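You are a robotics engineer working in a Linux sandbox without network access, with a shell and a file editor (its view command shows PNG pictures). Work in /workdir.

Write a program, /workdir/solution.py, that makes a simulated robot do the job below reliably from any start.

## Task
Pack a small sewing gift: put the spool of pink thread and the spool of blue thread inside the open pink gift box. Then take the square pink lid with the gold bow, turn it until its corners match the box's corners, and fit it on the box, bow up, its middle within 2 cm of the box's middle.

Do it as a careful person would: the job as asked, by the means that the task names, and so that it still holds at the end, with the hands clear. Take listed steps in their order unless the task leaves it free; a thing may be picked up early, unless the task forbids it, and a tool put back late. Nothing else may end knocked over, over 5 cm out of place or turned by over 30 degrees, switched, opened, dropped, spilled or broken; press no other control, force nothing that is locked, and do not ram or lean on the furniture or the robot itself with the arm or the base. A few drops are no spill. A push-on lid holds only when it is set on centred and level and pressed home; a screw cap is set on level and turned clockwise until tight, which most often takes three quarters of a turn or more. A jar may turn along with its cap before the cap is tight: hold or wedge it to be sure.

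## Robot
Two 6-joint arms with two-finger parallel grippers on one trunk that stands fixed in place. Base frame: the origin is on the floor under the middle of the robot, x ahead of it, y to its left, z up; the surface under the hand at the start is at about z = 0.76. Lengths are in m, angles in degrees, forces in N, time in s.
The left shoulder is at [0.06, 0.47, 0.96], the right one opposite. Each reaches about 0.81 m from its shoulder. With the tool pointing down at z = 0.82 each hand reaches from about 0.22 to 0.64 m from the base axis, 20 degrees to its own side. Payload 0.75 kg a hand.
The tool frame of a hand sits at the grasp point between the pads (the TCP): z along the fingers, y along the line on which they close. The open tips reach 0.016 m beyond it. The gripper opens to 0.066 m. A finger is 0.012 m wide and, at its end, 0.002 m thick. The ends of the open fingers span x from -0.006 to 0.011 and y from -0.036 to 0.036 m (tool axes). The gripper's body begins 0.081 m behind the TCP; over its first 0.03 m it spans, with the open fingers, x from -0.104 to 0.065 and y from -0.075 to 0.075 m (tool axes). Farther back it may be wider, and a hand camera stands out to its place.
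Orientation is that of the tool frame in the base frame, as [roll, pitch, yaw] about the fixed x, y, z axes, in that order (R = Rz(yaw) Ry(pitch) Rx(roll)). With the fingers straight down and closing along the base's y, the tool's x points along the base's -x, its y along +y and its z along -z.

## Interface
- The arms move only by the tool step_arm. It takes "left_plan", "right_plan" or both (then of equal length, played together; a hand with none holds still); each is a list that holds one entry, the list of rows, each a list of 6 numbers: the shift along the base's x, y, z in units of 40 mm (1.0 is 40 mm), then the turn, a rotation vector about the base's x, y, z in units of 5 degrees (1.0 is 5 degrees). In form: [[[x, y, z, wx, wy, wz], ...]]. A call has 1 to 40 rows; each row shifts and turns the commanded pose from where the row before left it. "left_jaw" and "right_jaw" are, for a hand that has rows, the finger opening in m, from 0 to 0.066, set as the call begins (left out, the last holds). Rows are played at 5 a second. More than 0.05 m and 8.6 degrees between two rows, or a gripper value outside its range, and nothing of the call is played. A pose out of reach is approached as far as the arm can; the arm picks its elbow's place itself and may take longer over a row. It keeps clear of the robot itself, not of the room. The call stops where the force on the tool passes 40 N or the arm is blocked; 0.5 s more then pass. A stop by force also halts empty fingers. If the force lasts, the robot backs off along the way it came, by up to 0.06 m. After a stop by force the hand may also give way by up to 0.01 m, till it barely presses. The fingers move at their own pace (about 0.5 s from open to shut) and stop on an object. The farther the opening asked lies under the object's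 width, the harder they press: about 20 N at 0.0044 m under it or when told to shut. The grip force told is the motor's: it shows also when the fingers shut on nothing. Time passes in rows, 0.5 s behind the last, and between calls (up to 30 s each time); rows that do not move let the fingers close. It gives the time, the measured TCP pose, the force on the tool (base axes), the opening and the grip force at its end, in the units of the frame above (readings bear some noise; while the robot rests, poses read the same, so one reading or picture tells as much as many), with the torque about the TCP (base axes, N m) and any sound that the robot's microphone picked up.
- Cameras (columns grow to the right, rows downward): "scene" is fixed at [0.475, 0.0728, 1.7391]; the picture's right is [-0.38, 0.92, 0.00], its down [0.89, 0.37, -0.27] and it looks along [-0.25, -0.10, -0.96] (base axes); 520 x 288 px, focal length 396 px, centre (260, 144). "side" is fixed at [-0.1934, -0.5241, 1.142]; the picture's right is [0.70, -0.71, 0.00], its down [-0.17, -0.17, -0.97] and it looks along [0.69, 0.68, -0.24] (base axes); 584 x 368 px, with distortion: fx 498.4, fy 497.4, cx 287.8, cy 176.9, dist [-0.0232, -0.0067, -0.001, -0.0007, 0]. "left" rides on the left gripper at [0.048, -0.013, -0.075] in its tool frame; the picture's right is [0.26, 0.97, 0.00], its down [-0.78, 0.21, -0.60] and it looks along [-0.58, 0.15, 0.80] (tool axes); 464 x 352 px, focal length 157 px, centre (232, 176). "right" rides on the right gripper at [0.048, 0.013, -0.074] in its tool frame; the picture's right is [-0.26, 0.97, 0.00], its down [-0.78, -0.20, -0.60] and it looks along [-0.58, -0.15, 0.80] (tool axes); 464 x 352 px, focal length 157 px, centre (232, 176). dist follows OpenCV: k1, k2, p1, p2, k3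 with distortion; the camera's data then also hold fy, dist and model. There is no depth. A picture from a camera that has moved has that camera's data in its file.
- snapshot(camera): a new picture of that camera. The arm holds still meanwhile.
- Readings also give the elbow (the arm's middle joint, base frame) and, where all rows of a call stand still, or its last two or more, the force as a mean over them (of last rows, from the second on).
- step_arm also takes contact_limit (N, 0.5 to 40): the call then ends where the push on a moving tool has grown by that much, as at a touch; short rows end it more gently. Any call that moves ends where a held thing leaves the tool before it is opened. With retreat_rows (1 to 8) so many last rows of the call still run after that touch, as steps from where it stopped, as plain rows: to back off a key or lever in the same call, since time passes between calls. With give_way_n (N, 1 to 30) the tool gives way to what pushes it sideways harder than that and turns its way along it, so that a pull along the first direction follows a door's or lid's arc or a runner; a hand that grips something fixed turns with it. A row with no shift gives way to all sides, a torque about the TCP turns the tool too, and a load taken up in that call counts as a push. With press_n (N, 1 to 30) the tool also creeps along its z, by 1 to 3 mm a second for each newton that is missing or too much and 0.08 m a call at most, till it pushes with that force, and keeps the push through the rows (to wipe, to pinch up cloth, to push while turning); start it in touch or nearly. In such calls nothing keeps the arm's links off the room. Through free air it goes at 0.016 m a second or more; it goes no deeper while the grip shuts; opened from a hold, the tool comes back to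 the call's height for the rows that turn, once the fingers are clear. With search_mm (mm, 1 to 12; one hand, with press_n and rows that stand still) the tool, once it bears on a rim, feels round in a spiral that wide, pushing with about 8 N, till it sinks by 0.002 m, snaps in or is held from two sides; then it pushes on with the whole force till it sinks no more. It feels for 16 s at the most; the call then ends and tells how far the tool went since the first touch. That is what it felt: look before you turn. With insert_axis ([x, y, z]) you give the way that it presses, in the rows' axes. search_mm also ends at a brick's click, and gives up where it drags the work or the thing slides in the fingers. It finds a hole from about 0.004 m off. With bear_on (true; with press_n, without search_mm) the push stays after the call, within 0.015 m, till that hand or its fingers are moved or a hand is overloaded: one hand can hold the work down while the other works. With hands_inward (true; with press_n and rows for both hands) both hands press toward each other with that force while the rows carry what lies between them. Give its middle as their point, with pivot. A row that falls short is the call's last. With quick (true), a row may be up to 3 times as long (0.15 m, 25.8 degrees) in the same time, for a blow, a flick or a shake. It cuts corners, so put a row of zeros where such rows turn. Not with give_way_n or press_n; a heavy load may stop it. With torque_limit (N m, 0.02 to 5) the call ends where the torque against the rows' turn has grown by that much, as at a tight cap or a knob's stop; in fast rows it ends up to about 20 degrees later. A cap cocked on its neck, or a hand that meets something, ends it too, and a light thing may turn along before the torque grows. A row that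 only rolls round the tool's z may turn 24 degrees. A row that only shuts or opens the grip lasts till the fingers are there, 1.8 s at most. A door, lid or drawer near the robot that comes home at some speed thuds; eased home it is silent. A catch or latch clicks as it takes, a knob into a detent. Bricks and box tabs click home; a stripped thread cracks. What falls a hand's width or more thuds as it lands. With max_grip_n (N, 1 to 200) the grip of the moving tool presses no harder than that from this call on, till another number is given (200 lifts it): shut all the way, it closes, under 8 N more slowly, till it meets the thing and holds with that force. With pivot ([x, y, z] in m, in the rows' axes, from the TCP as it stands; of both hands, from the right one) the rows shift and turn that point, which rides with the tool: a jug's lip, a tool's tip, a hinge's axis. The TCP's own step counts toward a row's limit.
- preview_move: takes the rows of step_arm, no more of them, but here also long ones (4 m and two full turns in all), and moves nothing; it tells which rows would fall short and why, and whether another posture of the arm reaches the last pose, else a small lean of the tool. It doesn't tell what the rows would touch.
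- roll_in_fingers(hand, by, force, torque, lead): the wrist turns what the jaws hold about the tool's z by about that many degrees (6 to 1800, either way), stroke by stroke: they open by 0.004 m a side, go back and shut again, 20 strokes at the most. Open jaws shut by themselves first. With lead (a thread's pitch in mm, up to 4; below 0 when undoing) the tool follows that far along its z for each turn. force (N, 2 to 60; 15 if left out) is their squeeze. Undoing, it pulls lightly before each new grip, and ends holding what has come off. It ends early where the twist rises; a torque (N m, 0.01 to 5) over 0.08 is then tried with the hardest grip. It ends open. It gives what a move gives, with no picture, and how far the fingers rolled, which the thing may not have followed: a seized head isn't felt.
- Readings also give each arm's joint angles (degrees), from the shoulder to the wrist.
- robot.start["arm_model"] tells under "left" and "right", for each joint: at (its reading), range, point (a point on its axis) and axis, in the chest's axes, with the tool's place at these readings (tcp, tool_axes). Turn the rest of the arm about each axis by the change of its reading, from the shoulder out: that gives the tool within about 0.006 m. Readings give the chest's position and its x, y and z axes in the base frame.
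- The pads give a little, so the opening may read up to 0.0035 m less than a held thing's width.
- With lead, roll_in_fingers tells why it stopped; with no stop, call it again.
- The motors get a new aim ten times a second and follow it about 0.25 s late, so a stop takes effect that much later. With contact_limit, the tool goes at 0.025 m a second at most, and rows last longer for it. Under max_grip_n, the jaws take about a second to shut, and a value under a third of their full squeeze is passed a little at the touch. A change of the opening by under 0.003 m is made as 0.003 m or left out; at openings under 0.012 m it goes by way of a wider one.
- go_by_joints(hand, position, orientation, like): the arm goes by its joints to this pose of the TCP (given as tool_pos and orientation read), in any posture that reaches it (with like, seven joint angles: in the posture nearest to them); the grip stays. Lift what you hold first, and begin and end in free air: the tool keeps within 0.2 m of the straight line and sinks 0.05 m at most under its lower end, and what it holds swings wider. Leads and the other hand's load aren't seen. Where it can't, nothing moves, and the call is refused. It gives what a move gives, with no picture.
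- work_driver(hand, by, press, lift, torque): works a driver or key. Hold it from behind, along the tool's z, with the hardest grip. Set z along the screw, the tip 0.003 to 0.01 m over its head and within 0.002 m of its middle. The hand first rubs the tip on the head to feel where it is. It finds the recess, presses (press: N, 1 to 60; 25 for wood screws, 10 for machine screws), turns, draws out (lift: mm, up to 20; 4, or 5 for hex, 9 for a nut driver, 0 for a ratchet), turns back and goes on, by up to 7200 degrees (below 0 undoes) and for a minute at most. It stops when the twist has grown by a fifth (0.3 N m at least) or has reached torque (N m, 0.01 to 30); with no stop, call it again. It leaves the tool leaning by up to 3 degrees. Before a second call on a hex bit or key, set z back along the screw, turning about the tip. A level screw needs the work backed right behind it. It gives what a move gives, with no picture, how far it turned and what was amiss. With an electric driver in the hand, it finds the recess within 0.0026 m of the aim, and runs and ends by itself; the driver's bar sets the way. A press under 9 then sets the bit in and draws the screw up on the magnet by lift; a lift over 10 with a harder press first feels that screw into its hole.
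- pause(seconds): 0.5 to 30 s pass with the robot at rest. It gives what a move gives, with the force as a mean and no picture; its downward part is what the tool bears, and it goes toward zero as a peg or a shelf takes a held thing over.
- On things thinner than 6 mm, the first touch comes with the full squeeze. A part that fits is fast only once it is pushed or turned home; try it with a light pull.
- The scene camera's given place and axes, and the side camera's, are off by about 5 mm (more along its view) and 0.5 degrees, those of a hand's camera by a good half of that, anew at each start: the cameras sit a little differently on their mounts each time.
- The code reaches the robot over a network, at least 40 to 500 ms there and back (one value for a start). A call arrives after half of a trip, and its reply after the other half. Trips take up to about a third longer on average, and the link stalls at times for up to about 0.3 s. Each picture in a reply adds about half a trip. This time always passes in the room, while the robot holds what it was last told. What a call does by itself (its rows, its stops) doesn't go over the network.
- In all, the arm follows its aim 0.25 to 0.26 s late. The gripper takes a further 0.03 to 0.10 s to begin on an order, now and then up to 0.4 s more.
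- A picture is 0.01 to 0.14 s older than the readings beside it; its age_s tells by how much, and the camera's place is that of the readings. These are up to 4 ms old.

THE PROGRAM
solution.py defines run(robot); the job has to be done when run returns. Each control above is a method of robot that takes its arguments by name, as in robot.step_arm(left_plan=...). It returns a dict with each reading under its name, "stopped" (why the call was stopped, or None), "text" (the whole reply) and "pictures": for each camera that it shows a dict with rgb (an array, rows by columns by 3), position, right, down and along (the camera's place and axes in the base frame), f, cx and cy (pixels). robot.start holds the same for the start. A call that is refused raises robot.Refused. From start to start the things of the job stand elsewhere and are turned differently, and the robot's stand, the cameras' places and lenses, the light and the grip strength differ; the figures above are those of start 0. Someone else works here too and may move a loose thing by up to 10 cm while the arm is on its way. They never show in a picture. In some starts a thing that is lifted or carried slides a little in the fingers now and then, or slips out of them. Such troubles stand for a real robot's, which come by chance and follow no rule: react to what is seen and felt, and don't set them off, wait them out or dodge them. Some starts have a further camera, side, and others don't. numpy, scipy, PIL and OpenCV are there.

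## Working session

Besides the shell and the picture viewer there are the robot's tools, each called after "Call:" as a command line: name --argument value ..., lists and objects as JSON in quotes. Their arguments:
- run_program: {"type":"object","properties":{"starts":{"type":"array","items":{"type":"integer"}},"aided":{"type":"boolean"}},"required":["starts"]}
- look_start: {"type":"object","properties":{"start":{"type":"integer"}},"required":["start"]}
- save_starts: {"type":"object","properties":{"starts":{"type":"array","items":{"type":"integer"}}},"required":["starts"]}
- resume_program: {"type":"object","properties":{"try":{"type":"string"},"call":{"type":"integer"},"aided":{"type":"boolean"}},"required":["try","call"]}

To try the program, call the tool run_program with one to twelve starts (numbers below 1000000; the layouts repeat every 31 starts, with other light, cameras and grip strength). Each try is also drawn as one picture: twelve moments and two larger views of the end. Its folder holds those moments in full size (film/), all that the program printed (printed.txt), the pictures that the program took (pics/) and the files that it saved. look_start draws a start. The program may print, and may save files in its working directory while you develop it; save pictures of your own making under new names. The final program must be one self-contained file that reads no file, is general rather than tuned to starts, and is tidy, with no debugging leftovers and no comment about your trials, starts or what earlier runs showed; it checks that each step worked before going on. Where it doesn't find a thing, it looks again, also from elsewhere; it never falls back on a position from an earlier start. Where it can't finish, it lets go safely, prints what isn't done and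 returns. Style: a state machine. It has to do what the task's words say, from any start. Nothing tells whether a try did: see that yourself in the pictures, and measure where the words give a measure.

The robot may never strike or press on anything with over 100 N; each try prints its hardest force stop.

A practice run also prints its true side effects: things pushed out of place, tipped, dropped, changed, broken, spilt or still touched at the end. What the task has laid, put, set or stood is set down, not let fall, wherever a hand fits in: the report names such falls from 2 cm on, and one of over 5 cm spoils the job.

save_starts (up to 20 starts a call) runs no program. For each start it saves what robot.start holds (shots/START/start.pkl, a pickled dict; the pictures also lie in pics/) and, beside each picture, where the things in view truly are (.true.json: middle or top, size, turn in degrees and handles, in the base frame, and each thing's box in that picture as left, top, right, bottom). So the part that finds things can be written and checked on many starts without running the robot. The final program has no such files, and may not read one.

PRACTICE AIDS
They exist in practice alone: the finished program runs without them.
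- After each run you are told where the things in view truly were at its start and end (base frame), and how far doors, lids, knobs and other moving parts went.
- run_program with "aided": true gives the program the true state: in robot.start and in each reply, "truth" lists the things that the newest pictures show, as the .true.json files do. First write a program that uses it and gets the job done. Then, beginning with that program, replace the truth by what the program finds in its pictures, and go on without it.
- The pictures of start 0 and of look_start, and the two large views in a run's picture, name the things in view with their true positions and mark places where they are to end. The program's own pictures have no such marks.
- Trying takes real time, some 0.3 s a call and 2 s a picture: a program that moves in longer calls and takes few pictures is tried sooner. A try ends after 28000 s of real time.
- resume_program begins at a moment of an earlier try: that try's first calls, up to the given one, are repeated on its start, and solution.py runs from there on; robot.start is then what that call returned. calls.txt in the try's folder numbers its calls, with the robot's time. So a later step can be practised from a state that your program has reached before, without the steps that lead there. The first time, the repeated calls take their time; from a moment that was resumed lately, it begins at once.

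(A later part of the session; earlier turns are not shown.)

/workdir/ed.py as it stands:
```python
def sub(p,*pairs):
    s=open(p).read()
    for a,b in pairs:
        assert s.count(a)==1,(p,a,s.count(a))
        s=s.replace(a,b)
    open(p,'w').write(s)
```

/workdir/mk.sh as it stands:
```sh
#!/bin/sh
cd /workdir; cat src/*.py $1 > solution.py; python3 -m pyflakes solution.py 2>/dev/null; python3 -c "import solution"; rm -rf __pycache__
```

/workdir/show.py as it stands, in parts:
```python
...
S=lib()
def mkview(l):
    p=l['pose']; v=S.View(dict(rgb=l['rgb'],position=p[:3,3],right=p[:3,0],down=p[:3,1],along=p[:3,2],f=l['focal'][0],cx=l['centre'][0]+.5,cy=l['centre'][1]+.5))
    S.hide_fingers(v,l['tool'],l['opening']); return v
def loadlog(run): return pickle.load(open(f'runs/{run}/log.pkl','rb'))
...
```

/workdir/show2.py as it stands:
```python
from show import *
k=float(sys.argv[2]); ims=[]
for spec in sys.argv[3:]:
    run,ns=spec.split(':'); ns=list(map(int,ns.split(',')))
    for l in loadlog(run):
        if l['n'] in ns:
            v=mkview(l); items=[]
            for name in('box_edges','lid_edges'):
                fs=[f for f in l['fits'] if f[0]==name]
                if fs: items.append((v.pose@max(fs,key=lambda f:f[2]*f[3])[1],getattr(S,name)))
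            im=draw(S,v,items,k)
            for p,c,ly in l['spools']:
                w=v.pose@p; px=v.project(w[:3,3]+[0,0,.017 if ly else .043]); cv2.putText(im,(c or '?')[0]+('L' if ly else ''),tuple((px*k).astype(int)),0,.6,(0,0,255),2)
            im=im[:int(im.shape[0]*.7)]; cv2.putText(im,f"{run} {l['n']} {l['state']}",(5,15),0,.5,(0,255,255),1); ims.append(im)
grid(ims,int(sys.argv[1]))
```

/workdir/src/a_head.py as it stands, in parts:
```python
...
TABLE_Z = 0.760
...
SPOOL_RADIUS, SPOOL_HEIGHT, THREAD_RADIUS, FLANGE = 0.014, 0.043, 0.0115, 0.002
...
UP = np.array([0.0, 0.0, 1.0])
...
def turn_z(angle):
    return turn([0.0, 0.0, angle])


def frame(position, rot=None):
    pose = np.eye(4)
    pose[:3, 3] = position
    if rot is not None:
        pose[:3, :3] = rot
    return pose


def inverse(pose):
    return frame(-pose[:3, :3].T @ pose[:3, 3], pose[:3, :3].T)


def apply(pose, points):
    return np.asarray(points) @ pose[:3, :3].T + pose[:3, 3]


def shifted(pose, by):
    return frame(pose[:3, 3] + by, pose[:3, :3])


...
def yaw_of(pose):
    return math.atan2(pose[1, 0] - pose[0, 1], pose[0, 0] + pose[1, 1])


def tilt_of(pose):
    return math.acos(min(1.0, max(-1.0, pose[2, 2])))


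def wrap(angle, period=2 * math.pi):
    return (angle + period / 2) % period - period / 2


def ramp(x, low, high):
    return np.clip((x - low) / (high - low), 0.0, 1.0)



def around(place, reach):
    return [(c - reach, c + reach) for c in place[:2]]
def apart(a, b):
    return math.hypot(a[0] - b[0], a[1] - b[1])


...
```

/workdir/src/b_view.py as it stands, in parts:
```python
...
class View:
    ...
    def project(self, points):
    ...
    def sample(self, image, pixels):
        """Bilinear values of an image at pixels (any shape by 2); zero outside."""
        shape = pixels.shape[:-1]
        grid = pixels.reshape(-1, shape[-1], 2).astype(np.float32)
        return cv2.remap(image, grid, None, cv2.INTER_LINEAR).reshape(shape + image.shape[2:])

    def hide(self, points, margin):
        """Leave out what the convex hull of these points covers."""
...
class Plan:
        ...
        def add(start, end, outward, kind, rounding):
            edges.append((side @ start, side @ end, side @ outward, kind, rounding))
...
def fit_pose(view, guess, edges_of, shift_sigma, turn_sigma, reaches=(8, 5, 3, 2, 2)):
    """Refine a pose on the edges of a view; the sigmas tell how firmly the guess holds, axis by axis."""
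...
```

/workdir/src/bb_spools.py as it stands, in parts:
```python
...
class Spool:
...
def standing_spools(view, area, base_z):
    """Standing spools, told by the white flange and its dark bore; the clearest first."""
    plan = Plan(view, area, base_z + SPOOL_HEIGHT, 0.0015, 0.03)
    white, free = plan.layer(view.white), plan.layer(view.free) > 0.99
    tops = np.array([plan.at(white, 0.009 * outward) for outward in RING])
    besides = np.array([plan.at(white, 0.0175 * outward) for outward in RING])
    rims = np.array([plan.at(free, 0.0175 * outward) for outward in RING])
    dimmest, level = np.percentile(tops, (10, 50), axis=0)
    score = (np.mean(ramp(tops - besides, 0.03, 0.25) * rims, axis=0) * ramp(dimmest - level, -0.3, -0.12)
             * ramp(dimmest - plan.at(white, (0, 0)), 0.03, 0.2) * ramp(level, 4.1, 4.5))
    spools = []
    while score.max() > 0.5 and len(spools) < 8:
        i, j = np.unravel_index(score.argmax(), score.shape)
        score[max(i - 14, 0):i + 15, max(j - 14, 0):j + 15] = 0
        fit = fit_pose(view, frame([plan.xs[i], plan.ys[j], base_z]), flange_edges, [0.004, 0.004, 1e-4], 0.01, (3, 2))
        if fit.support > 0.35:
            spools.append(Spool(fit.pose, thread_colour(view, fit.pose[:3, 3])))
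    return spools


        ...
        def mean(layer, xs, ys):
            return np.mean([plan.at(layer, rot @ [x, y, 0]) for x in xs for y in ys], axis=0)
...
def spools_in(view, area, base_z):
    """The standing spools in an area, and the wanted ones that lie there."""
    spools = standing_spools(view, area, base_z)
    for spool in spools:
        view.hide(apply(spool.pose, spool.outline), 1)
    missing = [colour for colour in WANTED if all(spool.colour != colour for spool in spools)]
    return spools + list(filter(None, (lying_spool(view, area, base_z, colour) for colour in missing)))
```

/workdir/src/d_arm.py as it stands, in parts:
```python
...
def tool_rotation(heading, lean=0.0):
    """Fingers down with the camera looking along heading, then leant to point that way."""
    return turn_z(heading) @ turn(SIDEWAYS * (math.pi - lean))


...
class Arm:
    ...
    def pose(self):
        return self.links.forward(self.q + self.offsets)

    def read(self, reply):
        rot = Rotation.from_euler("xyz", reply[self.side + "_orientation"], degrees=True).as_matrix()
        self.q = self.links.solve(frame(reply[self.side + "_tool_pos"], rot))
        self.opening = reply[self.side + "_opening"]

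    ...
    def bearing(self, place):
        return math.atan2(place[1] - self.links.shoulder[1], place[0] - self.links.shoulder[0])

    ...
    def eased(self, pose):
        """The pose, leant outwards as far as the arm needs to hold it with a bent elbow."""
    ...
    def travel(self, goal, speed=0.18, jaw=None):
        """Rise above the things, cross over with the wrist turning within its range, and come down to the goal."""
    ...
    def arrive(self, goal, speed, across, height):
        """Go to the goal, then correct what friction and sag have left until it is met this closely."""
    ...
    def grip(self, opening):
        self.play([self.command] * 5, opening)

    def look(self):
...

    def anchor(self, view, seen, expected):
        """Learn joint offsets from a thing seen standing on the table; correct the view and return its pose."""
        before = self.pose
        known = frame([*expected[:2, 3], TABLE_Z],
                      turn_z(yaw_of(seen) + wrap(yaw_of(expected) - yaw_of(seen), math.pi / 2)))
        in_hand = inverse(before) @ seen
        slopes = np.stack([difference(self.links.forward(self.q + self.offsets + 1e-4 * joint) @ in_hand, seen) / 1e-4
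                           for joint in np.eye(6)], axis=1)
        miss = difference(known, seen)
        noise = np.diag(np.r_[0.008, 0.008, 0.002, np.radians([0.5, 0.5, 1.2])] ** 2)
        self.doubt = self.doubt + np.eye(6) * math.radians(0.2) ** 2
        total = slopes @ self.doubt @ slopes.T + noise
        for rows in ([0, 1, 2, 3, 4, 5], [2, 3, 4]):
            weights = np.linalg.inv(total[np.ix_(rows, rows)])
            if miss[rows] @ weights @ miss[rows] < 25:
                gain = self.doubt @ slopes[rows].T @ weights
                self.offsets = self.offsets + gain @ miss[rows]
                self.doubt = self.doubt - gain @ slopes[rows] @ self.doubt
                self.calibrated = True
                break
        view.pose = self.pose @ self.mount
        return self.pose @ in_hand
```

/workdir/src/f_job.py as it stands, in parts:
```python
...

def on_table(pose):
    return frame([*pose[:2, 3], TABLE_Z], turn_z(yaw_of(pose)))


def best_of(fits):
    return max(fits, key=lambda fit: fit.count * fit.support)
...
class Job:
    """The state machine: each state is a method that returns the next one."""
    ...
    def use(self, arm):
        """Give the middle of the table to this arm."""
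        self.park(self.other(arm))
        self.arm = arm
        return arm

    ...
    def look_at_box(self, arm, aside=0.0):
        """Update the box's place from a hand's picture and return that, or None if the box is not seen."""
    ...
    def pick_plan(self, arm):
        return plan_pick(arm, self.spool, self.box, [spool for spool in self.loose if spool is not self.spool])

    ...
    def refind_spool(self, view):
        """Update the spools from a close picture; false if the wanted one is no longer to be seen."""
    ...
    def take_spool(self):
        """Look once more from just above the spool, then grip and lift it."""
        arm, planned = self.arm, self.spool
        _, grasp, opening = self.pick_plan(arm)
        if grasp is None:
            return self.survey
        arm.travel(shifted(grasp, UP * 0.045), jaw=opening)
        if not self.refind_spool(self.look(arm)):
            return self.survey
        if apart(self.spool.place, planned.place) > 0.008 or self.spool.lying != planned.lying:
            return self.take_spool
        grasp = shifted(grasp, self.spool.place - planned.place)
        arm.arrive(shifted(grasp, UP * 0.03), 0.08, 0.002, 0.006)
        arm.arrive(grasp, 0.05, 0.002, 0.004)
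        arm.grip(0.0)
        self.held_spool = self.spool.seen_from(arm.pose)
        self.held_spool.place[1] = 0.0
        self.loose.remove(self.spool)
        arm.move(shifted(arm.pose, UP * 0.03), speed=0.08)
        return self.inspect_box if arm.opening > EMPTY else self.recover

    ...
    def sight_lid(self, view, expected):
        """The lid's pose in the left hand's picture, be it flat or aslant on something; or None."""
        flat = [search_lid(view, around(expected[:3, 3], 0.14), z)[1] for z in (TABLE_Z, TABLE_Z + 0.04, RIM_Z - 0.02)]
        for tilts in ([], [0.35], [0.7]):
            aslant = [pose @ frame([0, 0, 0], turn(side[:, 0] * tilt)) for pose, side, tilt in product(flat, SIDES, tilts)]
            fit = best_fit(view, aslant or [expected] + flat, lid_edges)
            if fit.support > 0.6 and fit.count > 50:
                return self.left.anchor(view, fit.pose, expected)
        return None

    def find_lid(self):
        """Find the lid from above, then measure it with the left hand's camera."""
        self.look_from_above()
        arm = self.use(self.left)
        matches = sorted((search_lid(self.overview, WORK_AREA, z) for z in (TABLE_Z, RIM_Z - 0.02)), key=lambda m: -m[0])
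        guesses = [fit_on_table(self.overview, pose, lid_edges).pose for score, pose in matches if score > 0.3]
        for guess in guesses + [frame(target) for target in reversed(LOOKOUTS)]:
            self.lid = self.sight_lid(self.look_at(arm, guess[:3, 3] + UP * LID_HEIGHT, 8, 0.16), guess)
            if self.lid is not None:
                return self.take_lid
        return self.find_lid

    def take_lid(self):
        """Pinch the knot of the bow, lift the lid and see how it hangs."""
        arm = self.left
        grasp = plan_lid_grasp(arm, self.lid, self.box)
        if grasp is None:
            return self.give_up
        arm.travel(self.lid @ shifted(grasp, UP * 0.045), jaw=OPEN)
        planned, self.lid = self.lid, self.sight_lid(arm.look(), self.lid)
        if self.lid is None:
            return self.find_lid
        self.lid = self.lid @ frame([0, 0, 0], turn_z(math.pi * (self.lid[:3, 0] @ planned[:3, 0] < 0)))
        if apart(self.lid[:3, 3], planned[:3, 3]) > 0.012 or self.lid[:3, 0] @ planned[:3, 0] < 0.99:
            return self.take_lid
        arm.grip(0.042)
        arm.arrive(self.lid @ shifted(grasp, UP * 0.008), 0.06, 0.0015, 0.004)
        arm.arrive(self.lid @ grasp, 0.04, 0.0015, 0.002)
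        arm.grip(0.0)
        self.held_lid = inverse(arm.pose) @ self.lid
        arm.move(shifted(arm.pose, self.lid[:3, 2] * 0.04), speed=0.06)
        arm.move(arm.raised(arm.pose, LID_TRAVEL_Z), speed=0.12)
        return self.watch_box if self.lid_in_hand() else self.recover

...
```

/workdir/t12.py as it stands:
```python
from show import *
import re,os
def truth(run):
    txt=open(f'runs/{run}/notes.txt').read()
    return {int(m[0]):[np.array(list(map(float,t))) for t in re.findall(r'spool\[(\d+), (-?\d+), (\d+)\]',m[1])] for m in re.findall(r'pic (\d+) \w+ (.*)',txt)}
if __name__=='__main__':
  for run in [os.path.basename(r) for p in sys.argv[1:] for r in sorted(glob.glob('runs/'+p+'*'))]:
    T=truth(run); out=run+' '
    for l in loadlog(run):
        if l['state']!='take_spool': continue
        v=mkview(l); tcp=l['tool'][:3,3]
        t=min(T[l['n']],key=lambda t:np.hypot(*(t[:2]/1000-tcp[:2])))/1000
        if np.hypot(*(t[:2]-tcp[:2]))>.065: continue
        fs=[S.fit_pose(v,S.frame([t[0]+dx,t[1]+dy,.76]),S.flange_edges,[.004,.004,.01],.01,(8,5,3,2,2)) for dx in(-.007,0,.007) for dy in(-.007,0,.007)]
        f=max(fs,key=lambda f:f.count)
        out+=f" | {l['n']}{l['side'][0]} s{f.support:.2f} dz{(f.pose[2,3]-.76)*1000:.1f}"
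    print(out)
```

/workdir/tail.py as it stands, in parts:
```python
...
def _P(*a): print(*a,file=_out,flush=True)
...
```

```bash
cd /workdir && for r in 011_start15 012_start29; do sed -n '/== find_lid/,/== watch_box/p' runs/$r/notes.txt | grep -E "==|pic|grip" | cut -c1-120; done; sed -n '52,64p' runs/011_start15/calls.txt | tr '\n' ';'; echo;  sed -n '32,43p' runs/012_start22/calls.txt | tr '\n' ';'; python3 - <<'E'
import re,glob,numpy as np
for f in sorted(glob.glob('/workdir/runs/01[0-2]*/notes.txt')):
    b=np.array([list(map(float,m)) for m in re.findall(r'box\[(\d+), (-?\d+), \d+\]y(-?\d+)',open(f).read())])
    j=np.abs(np.diff(b,axis=0)).max(0)
    if j[:2].max()>5: print(f,j)
E
```

```text
== find_lid right call 50 t82.8
  pic 52 scene lid[351, 316, 786]y111t0 box[396, -15, 808]y101t0
  pic 54 left lid[351, 316, 786]y111t0 box[396, -15, 808]y101t0
== take_lid left call 54 t90.1
  pic 57 left lid[346, 351, 786]y111t0 box[396, -15, 808]y101t0
== take_lid left call 57 t95.2
  pic 60 left lid[338, 410, 786]y108t0 box[396, -15, 808]y101t0
== take_lid left call 60 t100.1
  pic 63 left lid[338, 410, 786]y108t0 box[396, -15, 808]y101t0
  grip 64 0.042 0.0421 (342.5 392.1 857.5 h-74 l20.3) lid[338, 410, 786]y108t0 box[396, -15, 808]y101t0
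  grip 68 0.0 0.0148 (346.8 393.4 812.7 h-73 l19.7) lid[338, 410, 786]y108t0 box[396, -15, 808]y101t0
  pic 71 left lid[343, 406, 937]y108t1 box[396, -15, 808]y101t0
== watch_box left call 71 t115.9
== find_lid right call 51 t82.8
  pic 53 scene lid[288, 266, 786]y-137t0 box[341, 4, 808]y146t0
  pic 55 left lid[288, 266, 786]y-137t0 box[341, 4, 808]y146t0
== take_lid left call 55 t89.6
  pic 58 left lid[314, 222, 786]y-135t0 box[341, 4, 808]y146t0
== take_lid left call 58 t96.4
  pic 61 left lid[315, 221, 786]y-135t0 box[341, 4, 808]y146t0
  grip 62 0.042 0.042 (286.0 241.7 856.8 h-132 l9.7) lid[315, 221, 786]y-135t0 box[341, 4, 808]y146t0
  grip 66 0.0 0.0169 (289.3 234.4 812.1 h-132 l9.8) lid[311, 222, 786]y-142t0 box[341, 4, 808]y146t0
  pic 69 left lid[316, 219, 945]y-142t0 box[341, 4, 808]y146t0
== watch_box left call 69 t112.5
52 87.1 s snapshot;53 90.1 s step_arm;54 90.2 s snapshot;55 93.6 s step_arm;56 95.2 s step_arm;57 95.2 s snapshot;58 98.5 s step_arm;59 100.1 s step_arm;60 100.1 s snapshot;61 103.2 s step_arm;62 104.7 s step_arm;63 104.8 s snapshot;64 107.4 s step_arm;
32 60.2 s step_arm;33 60.3 s snapshot;34 62.9 s step_arm;35 64.4 s step_arm;36 64.5 s snapshot;37 67.1 s step_arm;38 68.8 s step_arm;39 68.9 s snapshot;40 71.5 s step_arm;41 73.3 s step_arm;42 73.3 s snapshot;43 76.0 s step_arm;
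```

```bash
cd /workdir && python3 - <<'E'
from ed import sub
sub('src/bb_spools.py',
("""    spools = []
    while score.max() > 0.5 and len(spools) < 8:
        i, j = np.unravel_index(score.argmax(), score.shape)
        score[max(i - 14, 0):i + 15, max(j - 14, 0):j + 15] = 0
        fit = fit_pose(view, frame([plan.xs[i], plan.ys[j], base_z]), flange_edges, [0.004, 0.004, 1e-4], 0.01, (3, 2))
""","""    spools, breadth = [], cv2.GaussianBlur(score, (0, 0), 1.5)
    while score.max() > 0.5 and len(spools) < 8:
        i, j = np.unravel_index(np.argmax(breadth * (score > 0.5)), score.shape)
        score[max(i - 14, 0):i + 15, max(j - 14, 0):j + 15] = 0
        guess = frame([plan.xs[i], plan.ys[j], base_z])
        reach = max(3, round(0.0035 * view.focal[0] / np.linalg.norm(guess[:3, 3] + UP * SPOOL_HEIGHT - view.eye)))
        fit = fit_pose(view, guess, flange_edges, [0.004, 0.004, 1e-4], 0.01, (reach, 3, 2))
"""))
sub('src/d_arm.py',
('''    def anchor(self, view, seen, expected):
        """Learn joint offsets from a thing seen standing on the table; correct the view and return its pose."""
        before = self.pose
        known = frame([*expected[:2, 3], TABLE_Z],
                      turn_z(yaw_of(seen) + wrap(yaw_of(expected) - yaw_of(seen), math.pi / 2)))
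        in_hand = inverse(before) @ seen
''','''    def anchor(self, view, seen, expected=None):
        """Learn joint offsets from a thing seen standing on the table; correct the view and return the thing's pose.

        Its height and levelness always count, its place and turn only where an expected pose bears them out."""
        known = on_table(seen if expected is None else expected)
        known = known @ frame([0, 0, 0], turn_z(round((yaw_of(seen) - yaw_of(known)) / (math.pi / 2)) * math.pi / 2))
        in_hand = inverse(self.pose) @ seen
'''),
("""        for rows in ([0, 1, 2, 3, 4, 5], [2, 3, 4]):
""","""        for rows in ([2, 3, 4],) if expected is None else ([0, 1, 2, 3, 4, 5], [2, 3, 4]):
"""))
sub('src/a_head.py',("""def tilt_of(pose):""","""def on_table(pose):
    return frame([*pose[:2, 3], TABLE_Z], turn_z(yaw_of(pose)))


def tilt_of(pose):"""),("0.0, 1.0)\n\n\n\ndef around","0.0, 1.0)\n\n\ndef around"))
sub('src/f_job.py',
("""def on_table(pose):
    return frame([*pose[:2, 3], TABLE_Z], turn_z(yaw_of(pose)))


""",""),
("return self.left.anchor(view, fit.pose, expected)","return self.left.anchor(view, fit.pose)"),
("""        arm = self.use(self.left)
        matches =""","""        arm = self.use(self.left)
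        if not arm.calibrated:
            self.look_at_box(arm)
        matches ="""),
('''        """Look once more from just above the spool, then grip and lift it."""
        arm, planned = self.arm, self.spool
        _, grasp, opening = self.pick_plan(arm)
        if grasp is None:
            return self.survey
        arm.travel(shifted(grasp, UP * 0.045), jaw=opening)
        if not self.refind_spool(self.look(arm)):
            return self.survey
        if apart(self.spool.place, planned.place) > 0.008 or self.spool.lying != planned.lying:
            return self.take_spool
        grasp = shifted(grasp, self.spool.place - planned.place)
        arm.arrive(shifted(grasp, UP * 0.03), 0.08, 0.002, 0.006)
        arm.arrive(grasp, 0.05, 0.002, 0.004)
''','''        """Come down to the spool, looking twice on the way whether it is still there; grip and lift it."""
        arm = self.arm
        _, grasp, opening = self.pick_plan(arm)
        if grasp is None:
            return self.survey
        arm.travel(shifted(grasp, UP * 0.05), jaw=opening)
        for tolerance, height in ((0.008, 0.03), (0.004, 0.0)):
            planned = self.spool
            if not self.refind_spool(self.look(arm)):
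                return self.approach_spool
            if apart(self.spool.place, planned.place) > tolerance or self.spool.lying != planned.lying:
                return self.take_spool
            grasp = shifted(grasp, self.spool.place - planned.place)
            arm.arrive(shifted(grasp, UP * height), 0.05, 0.002, 0.004)
'''),
('''        planned, self.lid = self.lid, self.sight_lid(arm.look(), self.lid)
        if self.lid is None:
            return self.find_lid
        self.lid = self.lid @ frame([0, 0, 0], turn_z(math.pi * (self.lid[:3, 0] @ planned[:3, 0] < 0)))
        if apart(self.lid[:3, 3], planned[:3, 3]) > 0.012 or self.lid[:3, 0] @ planned[:3, 0] < 0.99:
            return self.take_lid
        arm.grip(0.042)
        arm.arrive(self.lid @ shifted(grasp, UP * 0.008), 0.06, 0.0015, 0.004)
''','''        for tolerance, height in ((0.012, 0.028), (0.005, 0.008)):
            planned, self.lid = self.lid, self.sight_lid(arm.look(), self.lid)
            if self.lid is None:
                return self.find_lid
            self.lid = self.lid @ frame([0, 0, 0], turn_z(math.pi * (self.lid[:3, 0] @ planned[:3, 0] < 0)))
            if apart(self.lid[:3, 3], planned[:3, 3]) > tolerance or self.lid[:3, 0] @ planned[:3, 0] < 0.99:
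                return self.take_lid
            arm.arrive(self.lid @ shifted(grasp, UP * height), 0.06, 0.0015, 0.004)
        arm.grip(0.042)
'''),
)
E
cat > t14.py <<'E'
"""spool detection on logged views vs truth"""
from t12 import *
from multiprocessing import Pool
def job(run):
    T=truth(run); res=[]; txt=open(f'runs/{run}/notes.txt').read(); B={int(m[0]):tuple(map(float,m[1:])) for m in re.findall(r'pic (\d+) .*?box\[(\d+), (-?\d+), \d+\]y(-?\d+)',txt)}
    for l in loadlog(run):
        if 'area' not in l: continue
        v=mkview(l); area,z=l['area']; inbox=z>.762
        bf=[f for f in l['fits'] if f[0]=='box_edges']
        if not inbox and l['n'] in B:
            b=B[l['n']]; v.hide(S.apply(S.frame([b[0]/1e3,b[1]/1e3,.76],S.turn_z(np.radians(b[2]))),S.BOX_CORNERS),2)
        free=v.free.copy(); sp=S.spools_in(v,area,z); v.free=free
        tr=[t/1000 for t in T[l['n']] if (t[2]>783)==inbox and t[2]<800]
        for t in tr:
            top=t+[0,0,.0215]; px=v.project(top+S.RING*.018)
            vis=(v.sample(v.free,px)>.99).mean()
            near=[s for s in sp if S.apart(s.place,t)<.025]
            inside=all(a[0]+.01<c<a[1]-.01 for a,c in zip(area,t))
            if not near and vis>.8 and inside: res.append(f"MISS {run}:{l['n']} {l['state']} {t} d{np.linalg.norm(top-v.eye):.2f}")
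            elif near: res.append('ok')
        for s in sp:
            if s.lying or not any(S.apart(s.place,t)<.025 for t in tr): res.append(f"FALSE {run}:{l['n']} {l['state']} {s.colour} {'L' if s.lying else ''} {s.place}")
    return res
if __name__=='__main__':
    runs=[os.path.basename(r) for p in sys.argv[1:] for r in sorted(glob.glob('runs/'+p+'*'))]
    res=sum(Pool(2).map(job,runs),[]); print(res.count('ok')); print('\n'.join(r for r in res if r!='ok'))
E
time python3 t14.py 010 011 012
```

```text
494
FALSE 010_start7:11 take_spool blue L [ 0.35 -0.15  0.76]
FALSE 010_start7:21 hand_over pink L [0.28 0.01 0.76]
FALSE 010_start7:66 hand_over blue L [0.28 0.01 0.76]
FALSE 011_start11:45 hand_over blue L [0.29 0.03 0.76]
FALSE 011_start12:12 approach_spool blue L [ 0.24 -0.15  0.76]
FALSE 011_start12:15 take_spool blue L [ 0.24 -0.15  0.76]
FALSE 011_start12:47 hand_over blue L [0.29 0.   0.76]
FALSE 011_start14:66 hand_over blue L [0.29 0.01 0.76]
FALSE 011_start15:41 inspect_box blue L [0.44 0.05 0.76]
FALSE 011_start17:7 find_spool blue L [ 0.35 -0.07  0.76]
FALSE 011_start17:12 take_spool blue L [ 0.36 -0.08  0.76]
FALSE 011_start17:69 hand_over blue L [0.32 0.03 0.76]
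FALSE 011_start19:69 hand_over blue L [0.27 0.03 0.76]
FALSE 011_start8:7 find_spool pink L [ 0.42 -0.3   0.76]
FALSE 011_start8:41 inspect_box blue L [0.36 0.01 0.76]
FALSE 012_start20:40 inspect_box blue L [0.47 0.06 0.76]
FALSE 012_start21:81 hand_over blue L [0.3  0.04 0.76]
FALSE 012_start22:7 find_spool blue L [0.25 0.03 0.76]
FALSE 012_start23:12 take_spool blue L [ 0.4  -0.22  0.76]
FALSE 012_start23:42 hand_over blue L [ 0.3  -0.    0.76]
FALSE 012_start24:22 hand_over pink L [0.38 0.   0.76]
FALSE 012_start30:66 hand_over blue L [0.29 0.02 0.76]
real	0m21.747s
user	0m40.182s
sys	0m1.343s
```

```bash
cd /workdir && cat > drop.py <<'E'

# ---- dev fault injection: drop spools
import random
_ps=Job.pack_spool; _dropped=set()
def _drop(s):
    c=s.held_spool.colour
    if c in _dropped: return _ps(s)
    _dropped.add(c); rng=random.Random(int(abs(s.box[1,3])*1e4)+len(_dropped)); a=s.arm
    mode=(int(abs(s.box[0,3])*1e3)+len(_dropped))%3
    p=s.box[:3,3]+([rng.uniform(-.02,.02),rng.uniform(-.02,.02),.17] if mode==0 else [rng.uniform(-.06,.02),rng.uniform(-.2,-.13),.13])
    a.travel(a.eased(frame(p,tool_rotation(a.bearing(p)+rng.uniform(-.6,.6),.55))))
    try: a.grip(.045); a.grip(0)
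    except Stopped: pass
    _P('   DROPPED',mode); return s.recover
Job.pack_spool=_drop
E
./mk.sh "tail.py drop.py"
```

```text
(no output)
```

Call:
run_program --starts '[36,40,51,58]' --aided true

```text
start 36: the program ran to its end; ended at 353 s after 206 calls; force stops 0; side effects: none; picture: runs/013_start36/film.png
truly, at the start (base frame, m): thread spool middle [0.455, -0.088, 0.781], turned 30.0 degrees; gift box top [0.362, 0.063, 0.764], turned 71.0 degrees; thread spool middle [0.324, -0.13, 0.781], turned -121.0 degrees; box lid middle [0.292, 0.273, 0.786], turned 145.0 degrees; gift box middle [0.362, 0.063, 0.808], turned 71.0 degrees; thread spool middle [0.345, -0.267, 0.781], turned -90.0 degrees; left clip lever middle [0.562, -0.252, 0.788], turned to -1.4 degrees (shut -29.0, open 20.0); binder clip middle [0.549, -0.244, 0.78], turned -123.0 degrees
truly, at the end (base frame, m): thread spool middle [0.406, 0.046, 0.778], turned 160.0 degrees; thread spool middle [0.322, 0.05, 0.778], turned -147.0 degrees; box lid middle [0.361, 0.063, 0.857], turned 161.0 degrees; gift box middle [0.361, 0.062, 0.808], turned 70.0 degrees; thread spool middle [0.345, -0.267, 0.781], turned -90.0 degrees; right clip lever middle [0.564, -0.63, 0.788], turned to -1.3 degrees (shut -29.0, open 20.0); binder clip middle [0.552, -0.639, 0.78], turned -52.0 degrees
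truly, parts that move: left clip lever turns from -29 (shut) to 20 (open) degrees: -1.4 at the start, -1.4 to -1.4 on the way, -1.4 at the end; napkin box lid turns from 0 (shut) to 150 (open) degrees: -0 at the start, -0 to -0 on the way, -0 at the end; right clip lever turns from -29 (shut) to 20 (open) degrees: -1.3 at the start, -1.3 to -1.3 on the way, -1.3 at the end; journal cover turns from 180 (shut) to 0 (open) degrees: -0 at the start, -0 to -0 on the way, -0 at the end
Done: both spools are in the box and the lid is on.
sur ib fs as ts ib ps rec sur ib fs as ts ib ps ho as ts ib ps ib fs sur ib fs as sur ib fs as ts ib ps rec sur ib fl tl wb bl bl sl rl cl fin t352.6

start 40: the program ran to its end; ended at 649 s after 342 calls; force stops 0; side effects: thread pink was dropped, not set down; picture: runs/013_start40/film.png
truly, at the start (base frame, m): thread spool middle [0.491, -0.064, 0.781], turned -105.0 degrees; gift box top [0.347, 0.038, 0.764], turned -35.0 degrees; thread spool middle [0.395, -0.124, 0.781], turned 69.0 degrees; box lid middle [0.324, 0.247, 0.786], turned 74.0 degrees; gift box middle [0.347, 0.038, 0.808], turned -35.0 degrees; thread spool middle [0.395, -0.283, 0.781], turned -90.0 degrees
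truly, at the end (base frame, m): thread spool middle [0.18, -0.104, 0.06], turned 142.0 degrees; gift box top [0.347, 0.038, 0.764], turned -35.0 degrees; thread spool middle [0.395, -0.124, 0.781], turned 69.0 degrees; box lid middle [0.324, 0.247, 0.786], turned 74.0 degrees; gift box middle [0.347, 0.038, 0.808], turned -35.0 degrees; thread spool middle [0.395, -0.283, 0.781], turned -90.0 degrees
truly, parts that move: left clip lever turns from -29 (shut) to 20 (open) degrees: -1.4 at the start, -1.4 to -1.4 on the way, -1.4 at the end; napkin box lid turns from 0 (shut) to 150 (open) degrees: -0 at the start, -0 to -0 on the way, -0 at the end; right clip lever turns from -29 (shut) to 20 (open) degrees: -1.3 at the start, -1.3 to -1.3 on the way, -1.3 at the end
Not done: the pink spool is not in the box.
Not done: the blue spool is not in the box.
Not done: the lid is not on.
sur ib fs as ts ib ps rec sur ib fs sur ib fs as ts ib ps ho as sur ib fs sur ib fs as sur ib fs sur ib fs sur ib fs sur ib fs sur ib fs gu fin t649.4

start 51: the program ran to its end; ended at 208 s after 91 calls; force stops 0; side effects: none; picture: runs/013_start51/film.png
truly, at the start (base frame, m): thread spool middle [0.395, -0.327, 0.781], turned -7.0 degrees; gift box top [0.408, -0.003, 0.764], turned -75.0 degrees; thread spool middle [0.231, -0.111, 0.781], turned 87.0 degrees; box lid middle [0.381, 0.324, 0.786], turned 121.0 degrees; gift box middle [0.408, -0.003, 0.808], turned -75.0 degrees; thread spool middle [0.345, -0.314, 0.781], turned -90.0 degrees; left clip lever middle [0.562, -0.352, 0.788], turned to -1.4 degrees (shut -29.0, open 20.0); binder clip middle [0.549, -0.344, 0.78], turned -123.0 degrees; orange stitched napkin middle [0.679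, 0.197, 0.775], its own corners [[0.542, 0.321, 0.775], [0.55, 0.078, 0.775], [0.799, 0.082, 0.776], [0.791, 0.325, 0.775]], 100% lying open; felt pressing board middle [0.675, 0.2, 0.768], turned -90.0 degrees
truly, at the end (base frame, m): thread spool middle [0.371, -0.015, 0.778], turned -178.0 degrees; thread spool middle [0.436, 0.052, 0.778], turned 105.0 degrees; box lid middle [0.41, 0.001, 0.857], turned 106.0 degrees; gift box middle [0.41, 0.0, 0.808], turned -74.0 degrees; thread spool middle [0.345, -0.314, 0.781], turned -90.0 degrees; left clip lever middle [0.562, -0.352, 0.788], turned to -1.4 degrees (shut -29.0, open 20.0); binder clip middle [0.549, -0.344, 0.78], turned -123.0 degrees
truly, parts that move: left clip lever turns from -29 (shut) to 20 (open) degrees: -1.4 at the start, -1.4 to -1.4 on the way, -1.4 at the end; napkin box lid turns from 0 (shut) to 150 (open) degrees: -0 at the start, -0 to -0 on the way, -0 at the end
Done: both spools are in the box and the lid is on.
sur ib fs as ts ib ps rec sur ib fs as ts ib ps rec sur ib fl tl wb bl sl rl cl fin t207.5

start 58: the program ran to its end; ended at 516 s after 266 calls; force stops 0; side effects: none; picture: runs/013_start58/film.png
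truly, at the start (base frame, m): thread spool middle [0.28, -0.034, 0.781], turned 178.0 degrees; gift box top [0.33, 0.11, 0.764], turned -80.0 degrees; thread spool middle [0.237, -0.032, 0.781], turned -90.0 degrees; box lid middle [0.294, 0.404, 0.786], turned 132.0 degrees; gift box middle [0.33, 0.11, 0.808], turned -80.0 degrees; thread spool middle [0.345, -0.199, 0.781], turned -90.0 degrees
truly, at the end (base frame, m): thread spool middle [0.291, -0.04, 0.774], turned 40.0 degrees; gift box top [0.33, 0.11, 0.764], turned -80.0 degrees; thread spool middle [0.237, -0.032, 0.781], turned -90.0 degrees; box lid middle [0.294, 0.404, 0.786], turned 132.0 degrees; gift box middle [0.33, 0.11, 0.808], turned -80.0 degrees; thread spool middle [0.345, -0.199, 0.781], turned -90.0 degrees; left clip lever middle [0.562, -0.352, 0.788], turned to -1.4 degrees (shut -29.0, open 20.0); binder clip middle [0.549, -0.344, 0.78], turned -123.0 degrees
truly, parts that move: left clip lever turns from -29 (shut) to 20 (open) degrees: -1.4 at the start, -1.4 to -1.4 on the way, -1.4 at the end; right clip lever turns from -29 (shut) to 20 (open) degrees: -1.3 at the start, -1.3 to -1.3 on the way, -1.3 at the end; napkin box lid turns from 0 (shut) to 150 (open) degrees: -0 at the start, -0 to -0 on the way, -0 at the end
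Not done: the pink spool is not in the box.
Not done: the blue spool is not in the box.
Not done: the lid is not on.
sur ib fs as ts ib ps rec sur ib fs sur ib fs as ts as ts as ts as sur ib fs as sur ib fs sur ib fs sur ib fs as ts as ts as sur ib fs as ts gu fin t516.4
```

```bash
cd /workdir && f(){ sed -n '/DROPPED/,$p' runs/$1/notes.txt | grep -E "==|pic|spools|grip|!!" | sed -E 's/box\[[^ ]* [^ ]* [^ ]*//; s/spool\[/[/g; s/y-?[0-9]+t0//g; s/  */ /g' | awk '/== (survey|inspect_box)/{skip=1; print; next} /==/{skip=0} !skip' | cut -c1-140 | grep -v "spools \[\]" | awk '/pic/{k=$0; sub(/pic [0-9]+/,"",k); if(k==last) next; last=k} 1' | head -$2; }; f 013_start40 62; echo; f 013_start58 50
```

```text
== recover right call 23 t40.9
 grip 25 0.066 0.066 (359.9 -124.1 944.8 h79 l31.5) [357, -148, 774]y-12t90 [395, -124, 781] [395, -283, 781]
== survey right call 25 t44.5
== inspect_box right call 27 t49.2
== find_spool right call 29 t53.9
 spools ['blue[ 402.4 -121.5]', 'yellow[ 402.4 -280.7]']
 pic 31 right [357, -148, 774]y-12t90 [395, -124, 781] [395, -283, 781]
 spools ['yellow[ 396.7 -286.2]', 'blue[ 396.3 -126.9]']
 spools ['blue[ 396.9 -124.9]']
 spools ['yellow[ 397.5 -286.8]']
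 spools ['blue[ 395.6 -130.3]']
 pic 42 left [357, -148, 774]y-12t90 [395, -124, 781] [395, -283, 781]
 pic 47 right [357, -148, 774]y-12t90 [395, -124, 781] [395, -283, 781]
 spools ['blue[ 394.8 -128.9]', 'yellow[ 395.1 -286.8]']
 spools ['yellow[ 392.8 -288.2]']
 spools ['yellow[ 394.3 -289.6]']
 pic 58 left [357, -148, 774]y-12t90 [395, -124, 781] [395, -283, 781]
== survey left call 60 t112.4
== inspect_box left call 62 t115.6
== find_spool left call 64 t120.2
 spools ['blue[ 402.4 -121.5]', 'yellow[ 402.4 -280.7]']
 pic 67 right [357, -148, 774]y-12t90 [395, -124, 781] [395, -283, 781]
 spools ['blue[ 396.2 -125.9]', 'yellow[ 396.9 -285.2]']
 spools ['blue[ 397.2 -125. ]']
 spools ['yellow[ 397.3 -286.5]']
 spools ['blue[ 395.6 -130.1]']
 pic 78 left [357, -148, 774]y-12t90 [395, -124, 781] [395, -283, 781]
 pic 83 right [357, -148, 774]y-12t90 [395, -124, 781] [395, -283, 781]
 spools ['blue[ 394.5 -129.1]', 'yellow[ 394.7 -286.9]', 'pinkL[ 358. -146.]']
== approach_spool right call 83 t157.3
 spools ['yellow[ 395.9 -285.8]', 'blue[ 395.9 -126.7]', 'pinkL[ 358. -148.]']
== take_spool right call 85 t160.6
 spools ['blue[ 394.5 -126.5]', 'pinkL[ 358. -146.]']
 spools ['blue[ 394.3 -126.4]', 'pinkL[ 358. -150.]']
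 grip 93 0.0 0.0424 (354.5 -149.9 779.3 h172 l7.9) [357, -150, 774]y-11t90 [395, -124, 781] [395, -283, 781]
== inspect_box right call 94 t175.0
== pack_spool right call 96 t179.8
== hand_over right call 96 t179.8
 pic 98 right [232, -75, 932]y-115t89 [395, -124, 781] [395, -283, 781]
 !! 103 None ['heard: thud'] [180, -104, 60]y142t90 [395, -124, 781] [395, -283, 781]
 grip 103 0.05499999999999999 0.0548 (239.9 -60.2 780.1 h66 l0.3) [180, -104, 60]y142t90 [395, -124, 781] [395, -283, 781]
== approach_spool right call 104 t194.4
 pic 106 right [180, -104, 60]y142t90 [395, -124, 781] [395, -283, 781]
== survey right call 106 t197.0
== inspect_box right call 108 t200.6
== find_spool right call 110 t205.2
 spools ['blue[ 402.5 -121.5]', 'yellow[ 402.4 -280.7]']
 spools ['blue[ 398. -125.3]', 'yellow[ 398.4 -285.3]']
 spools ['blue[ 397.8 -123.7]']
 spools ['yellow[ 399.8 -285.5]']
 spools ['blue[ 397. -129.]']
 pic 123 left [180, -104, 60]y142t90 [395, -124, 781] [395, -283, 781]
 pic 128 right [180, -104, 60]y142t90 [395, -124, 781] [395, -283, 781]
 spools ['blue[ 395.7 -127.6]', 'yellow[ 396.2 -285.8]']
 spools ['yellow[ 395.1 -286.8]']
 spools ['yellow[ 395.5 -288.9]']
 pic 139 left [180, -104, 60]y142t90 [395, -124, 781] [395, -283, 781]
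== survey left call 141 t262.8
== inspect_box left call 143 t265.8
== find_spool left call 145 t270.4
 spools ['None[ 402.4 -121.6]', 'yellow[ 402.4 -280.7]']
 pic 148 right [180, -104, 60]y142t90 [395, -124, 781] [395, -283, 781]

== recover left call 26 t51.0
 grip 28 0.066 0.0656 (299.1 -50.0 946.1 h-50 l31.9) [291, -40, 774]y40t90 [237, -32, 781] [345, -199, 781]
== survey left call 28 t54.6
== inspect_box left call 30 t60.4
== find_spool left call 32 t64.3
 spools ['None[233.5 -38.6]', 'yellow[ 342.2 -207.4]']
 pic 35 right [291, -40, 774]y40t90 [237, -32, 781] [345, -199, 781]
 spools ['blue[235. -32.5]', 'yellow[ 343.7 -199.7]']
 spools ['blue[235.1 -32.1]', 'yellow[ 342.9 -199. ]']
 spools ['yellow[ 343.3 -197. ]', 'blue[236.3 -30.6]']
 spools ['yellow[ 343. -198.8]', 'blue[235.3 -31.8]']
 pic 50 left [291, -40, 774]y40t90 [237, -32, 781] [345, -199, 781]
 pic 55 right [291, -40, 774]y40t90 [237, -32, 781] [345, -199, 781]
 spools ['yellow[ 342.3 -193.8]', 'blue[233.2 -24.6]']
 spools ['blue[229.9 -28.8]']
 spools ['blue[233.7 -29.8]']
 spools ['yellow[ 344.9 -186.7]']
 spools ['yellow[ 339.9 -190.6]']
 pic 66 left [291, -40, 774]y40t90 [237, -32, 781] [345, -199, 781]
== survey left call 68 t136.4
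== inspect_box left call 70 t139.4
== find_spool left call 72 t143.2
 spools ['None[233.5 -38.6]', 'yellow[ 342.2 -207.4]']
 pic 75 right [291, -40, 774]y40t90 [237, -32, 781] [345, -199, 781]
 spools ['blue[235.3 -32.5]', 'yellow[ 343.3 -199.1]']
 spools ['blue[235.9 -30.2]', 'yellow[ 343.2 -196.8]']
 spools ['yellow[ 342.6 -198.7]', 'blue[235. -31.8]']
 spools ['pinkL[ 604. -168.]']
== approach_spool right call 85 t168.8
 pic 87 right [291, -40, 774]y40t90 [237, -32, 781] 
 spools ['pinkL[ 604. -164.]']
== take_spool right call 87 t172.0
== approach_spool right call 90 t177.0
 spools ['pinkL[ 602. -164.]']
== take_spool right call 92 t181.0
== approach_spool right call 95 t185.7
 spools ['pinkL[ 602. -164.]']
== take_spool right call 97 t189.5
== approach_spool right call 100 t194.3
== survey right call 102 t198.1
== inspect_box right call 104 t201.8
== find_spool right call 106 t207.2
 spools ['None[233.5 -38.6]', 'yellow[ 342.2 -207.4]']
 pic 108 right [291, -40, 774]y40t90 [237, -32, 781] [345, -199, 781]
 spools ['blue[235.3 -33.6]', 'yellow[ 342.4 -200.2]']
 spools ['yellow[ 342.6 -198.2]', 'blue[236.2 -31.8]']
 spools ['blue[235.3 -33. ]', 'yellow[ 342.2 -199.7]']
 pic 121 left [291, -40, 774]y40t90 [237, -32, 781] [345, -199, 781]
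 pic 126 right [291, -40, 774]y40t90 [237, -32, 781] [345, -199, 781]
 spools ['yellow[ 342. -194.6]', 'blue[233.4 -24.7]']
```

```bash
cd /workdir && python3 show2.py 4 1.05 013_start40:31,47,83,85,88,90,98 013_start58:35,55,87 013_start36:$(grep -B30 -m1 "== find_lid" runs/013_start36/notes.txt | grep -oE "pic [0-9]+ (left|right)" | tail -1 | cut -d' ' -f2) 013_start51:$(grep -B30 -m1 "== find_lid" runs/013_start51/notes.txt | grep -oE "pic [0-9]+ (left|right)" | tail -1 | cut -d' ' -f2); sed -n '/== hand_over/,/== approach/p' runs/013_start40/notes.txt | grep -E "arrive|grip" | cut -c1-140
```

```text
  arrive 100 (240.3 -59.3 826.9 h66 l0.0) miss [-1.8 -0.5  0.6 -0.1  0.3  0.5] bend 84 F [1.0, 3.4, 4.5] 0.0418
  arrive 101 (240.3 -59.3 791.9 h66 l0.0) miss [-0.4  1.   0.8  0.2  0.2  0.3] bend 85 F [1.2, 3.3, 5.6] 0.0418
  arrive 102 (240.3 -59.3 781.9 h66 l0.0) miss [ 0.3  0.3  1.9  0.2 -0.3 -0.3] bend 85 F [0.3, 0.0, 9.3] 0.0418
  grip 103 0.05499999999999999 0.0548 (239.9 -60.2 780.1 h66 l0.3) spool[180, -104, 60]y142t90 spool[395, -124, 781]y69t0 box[347, 38, 808]y
```

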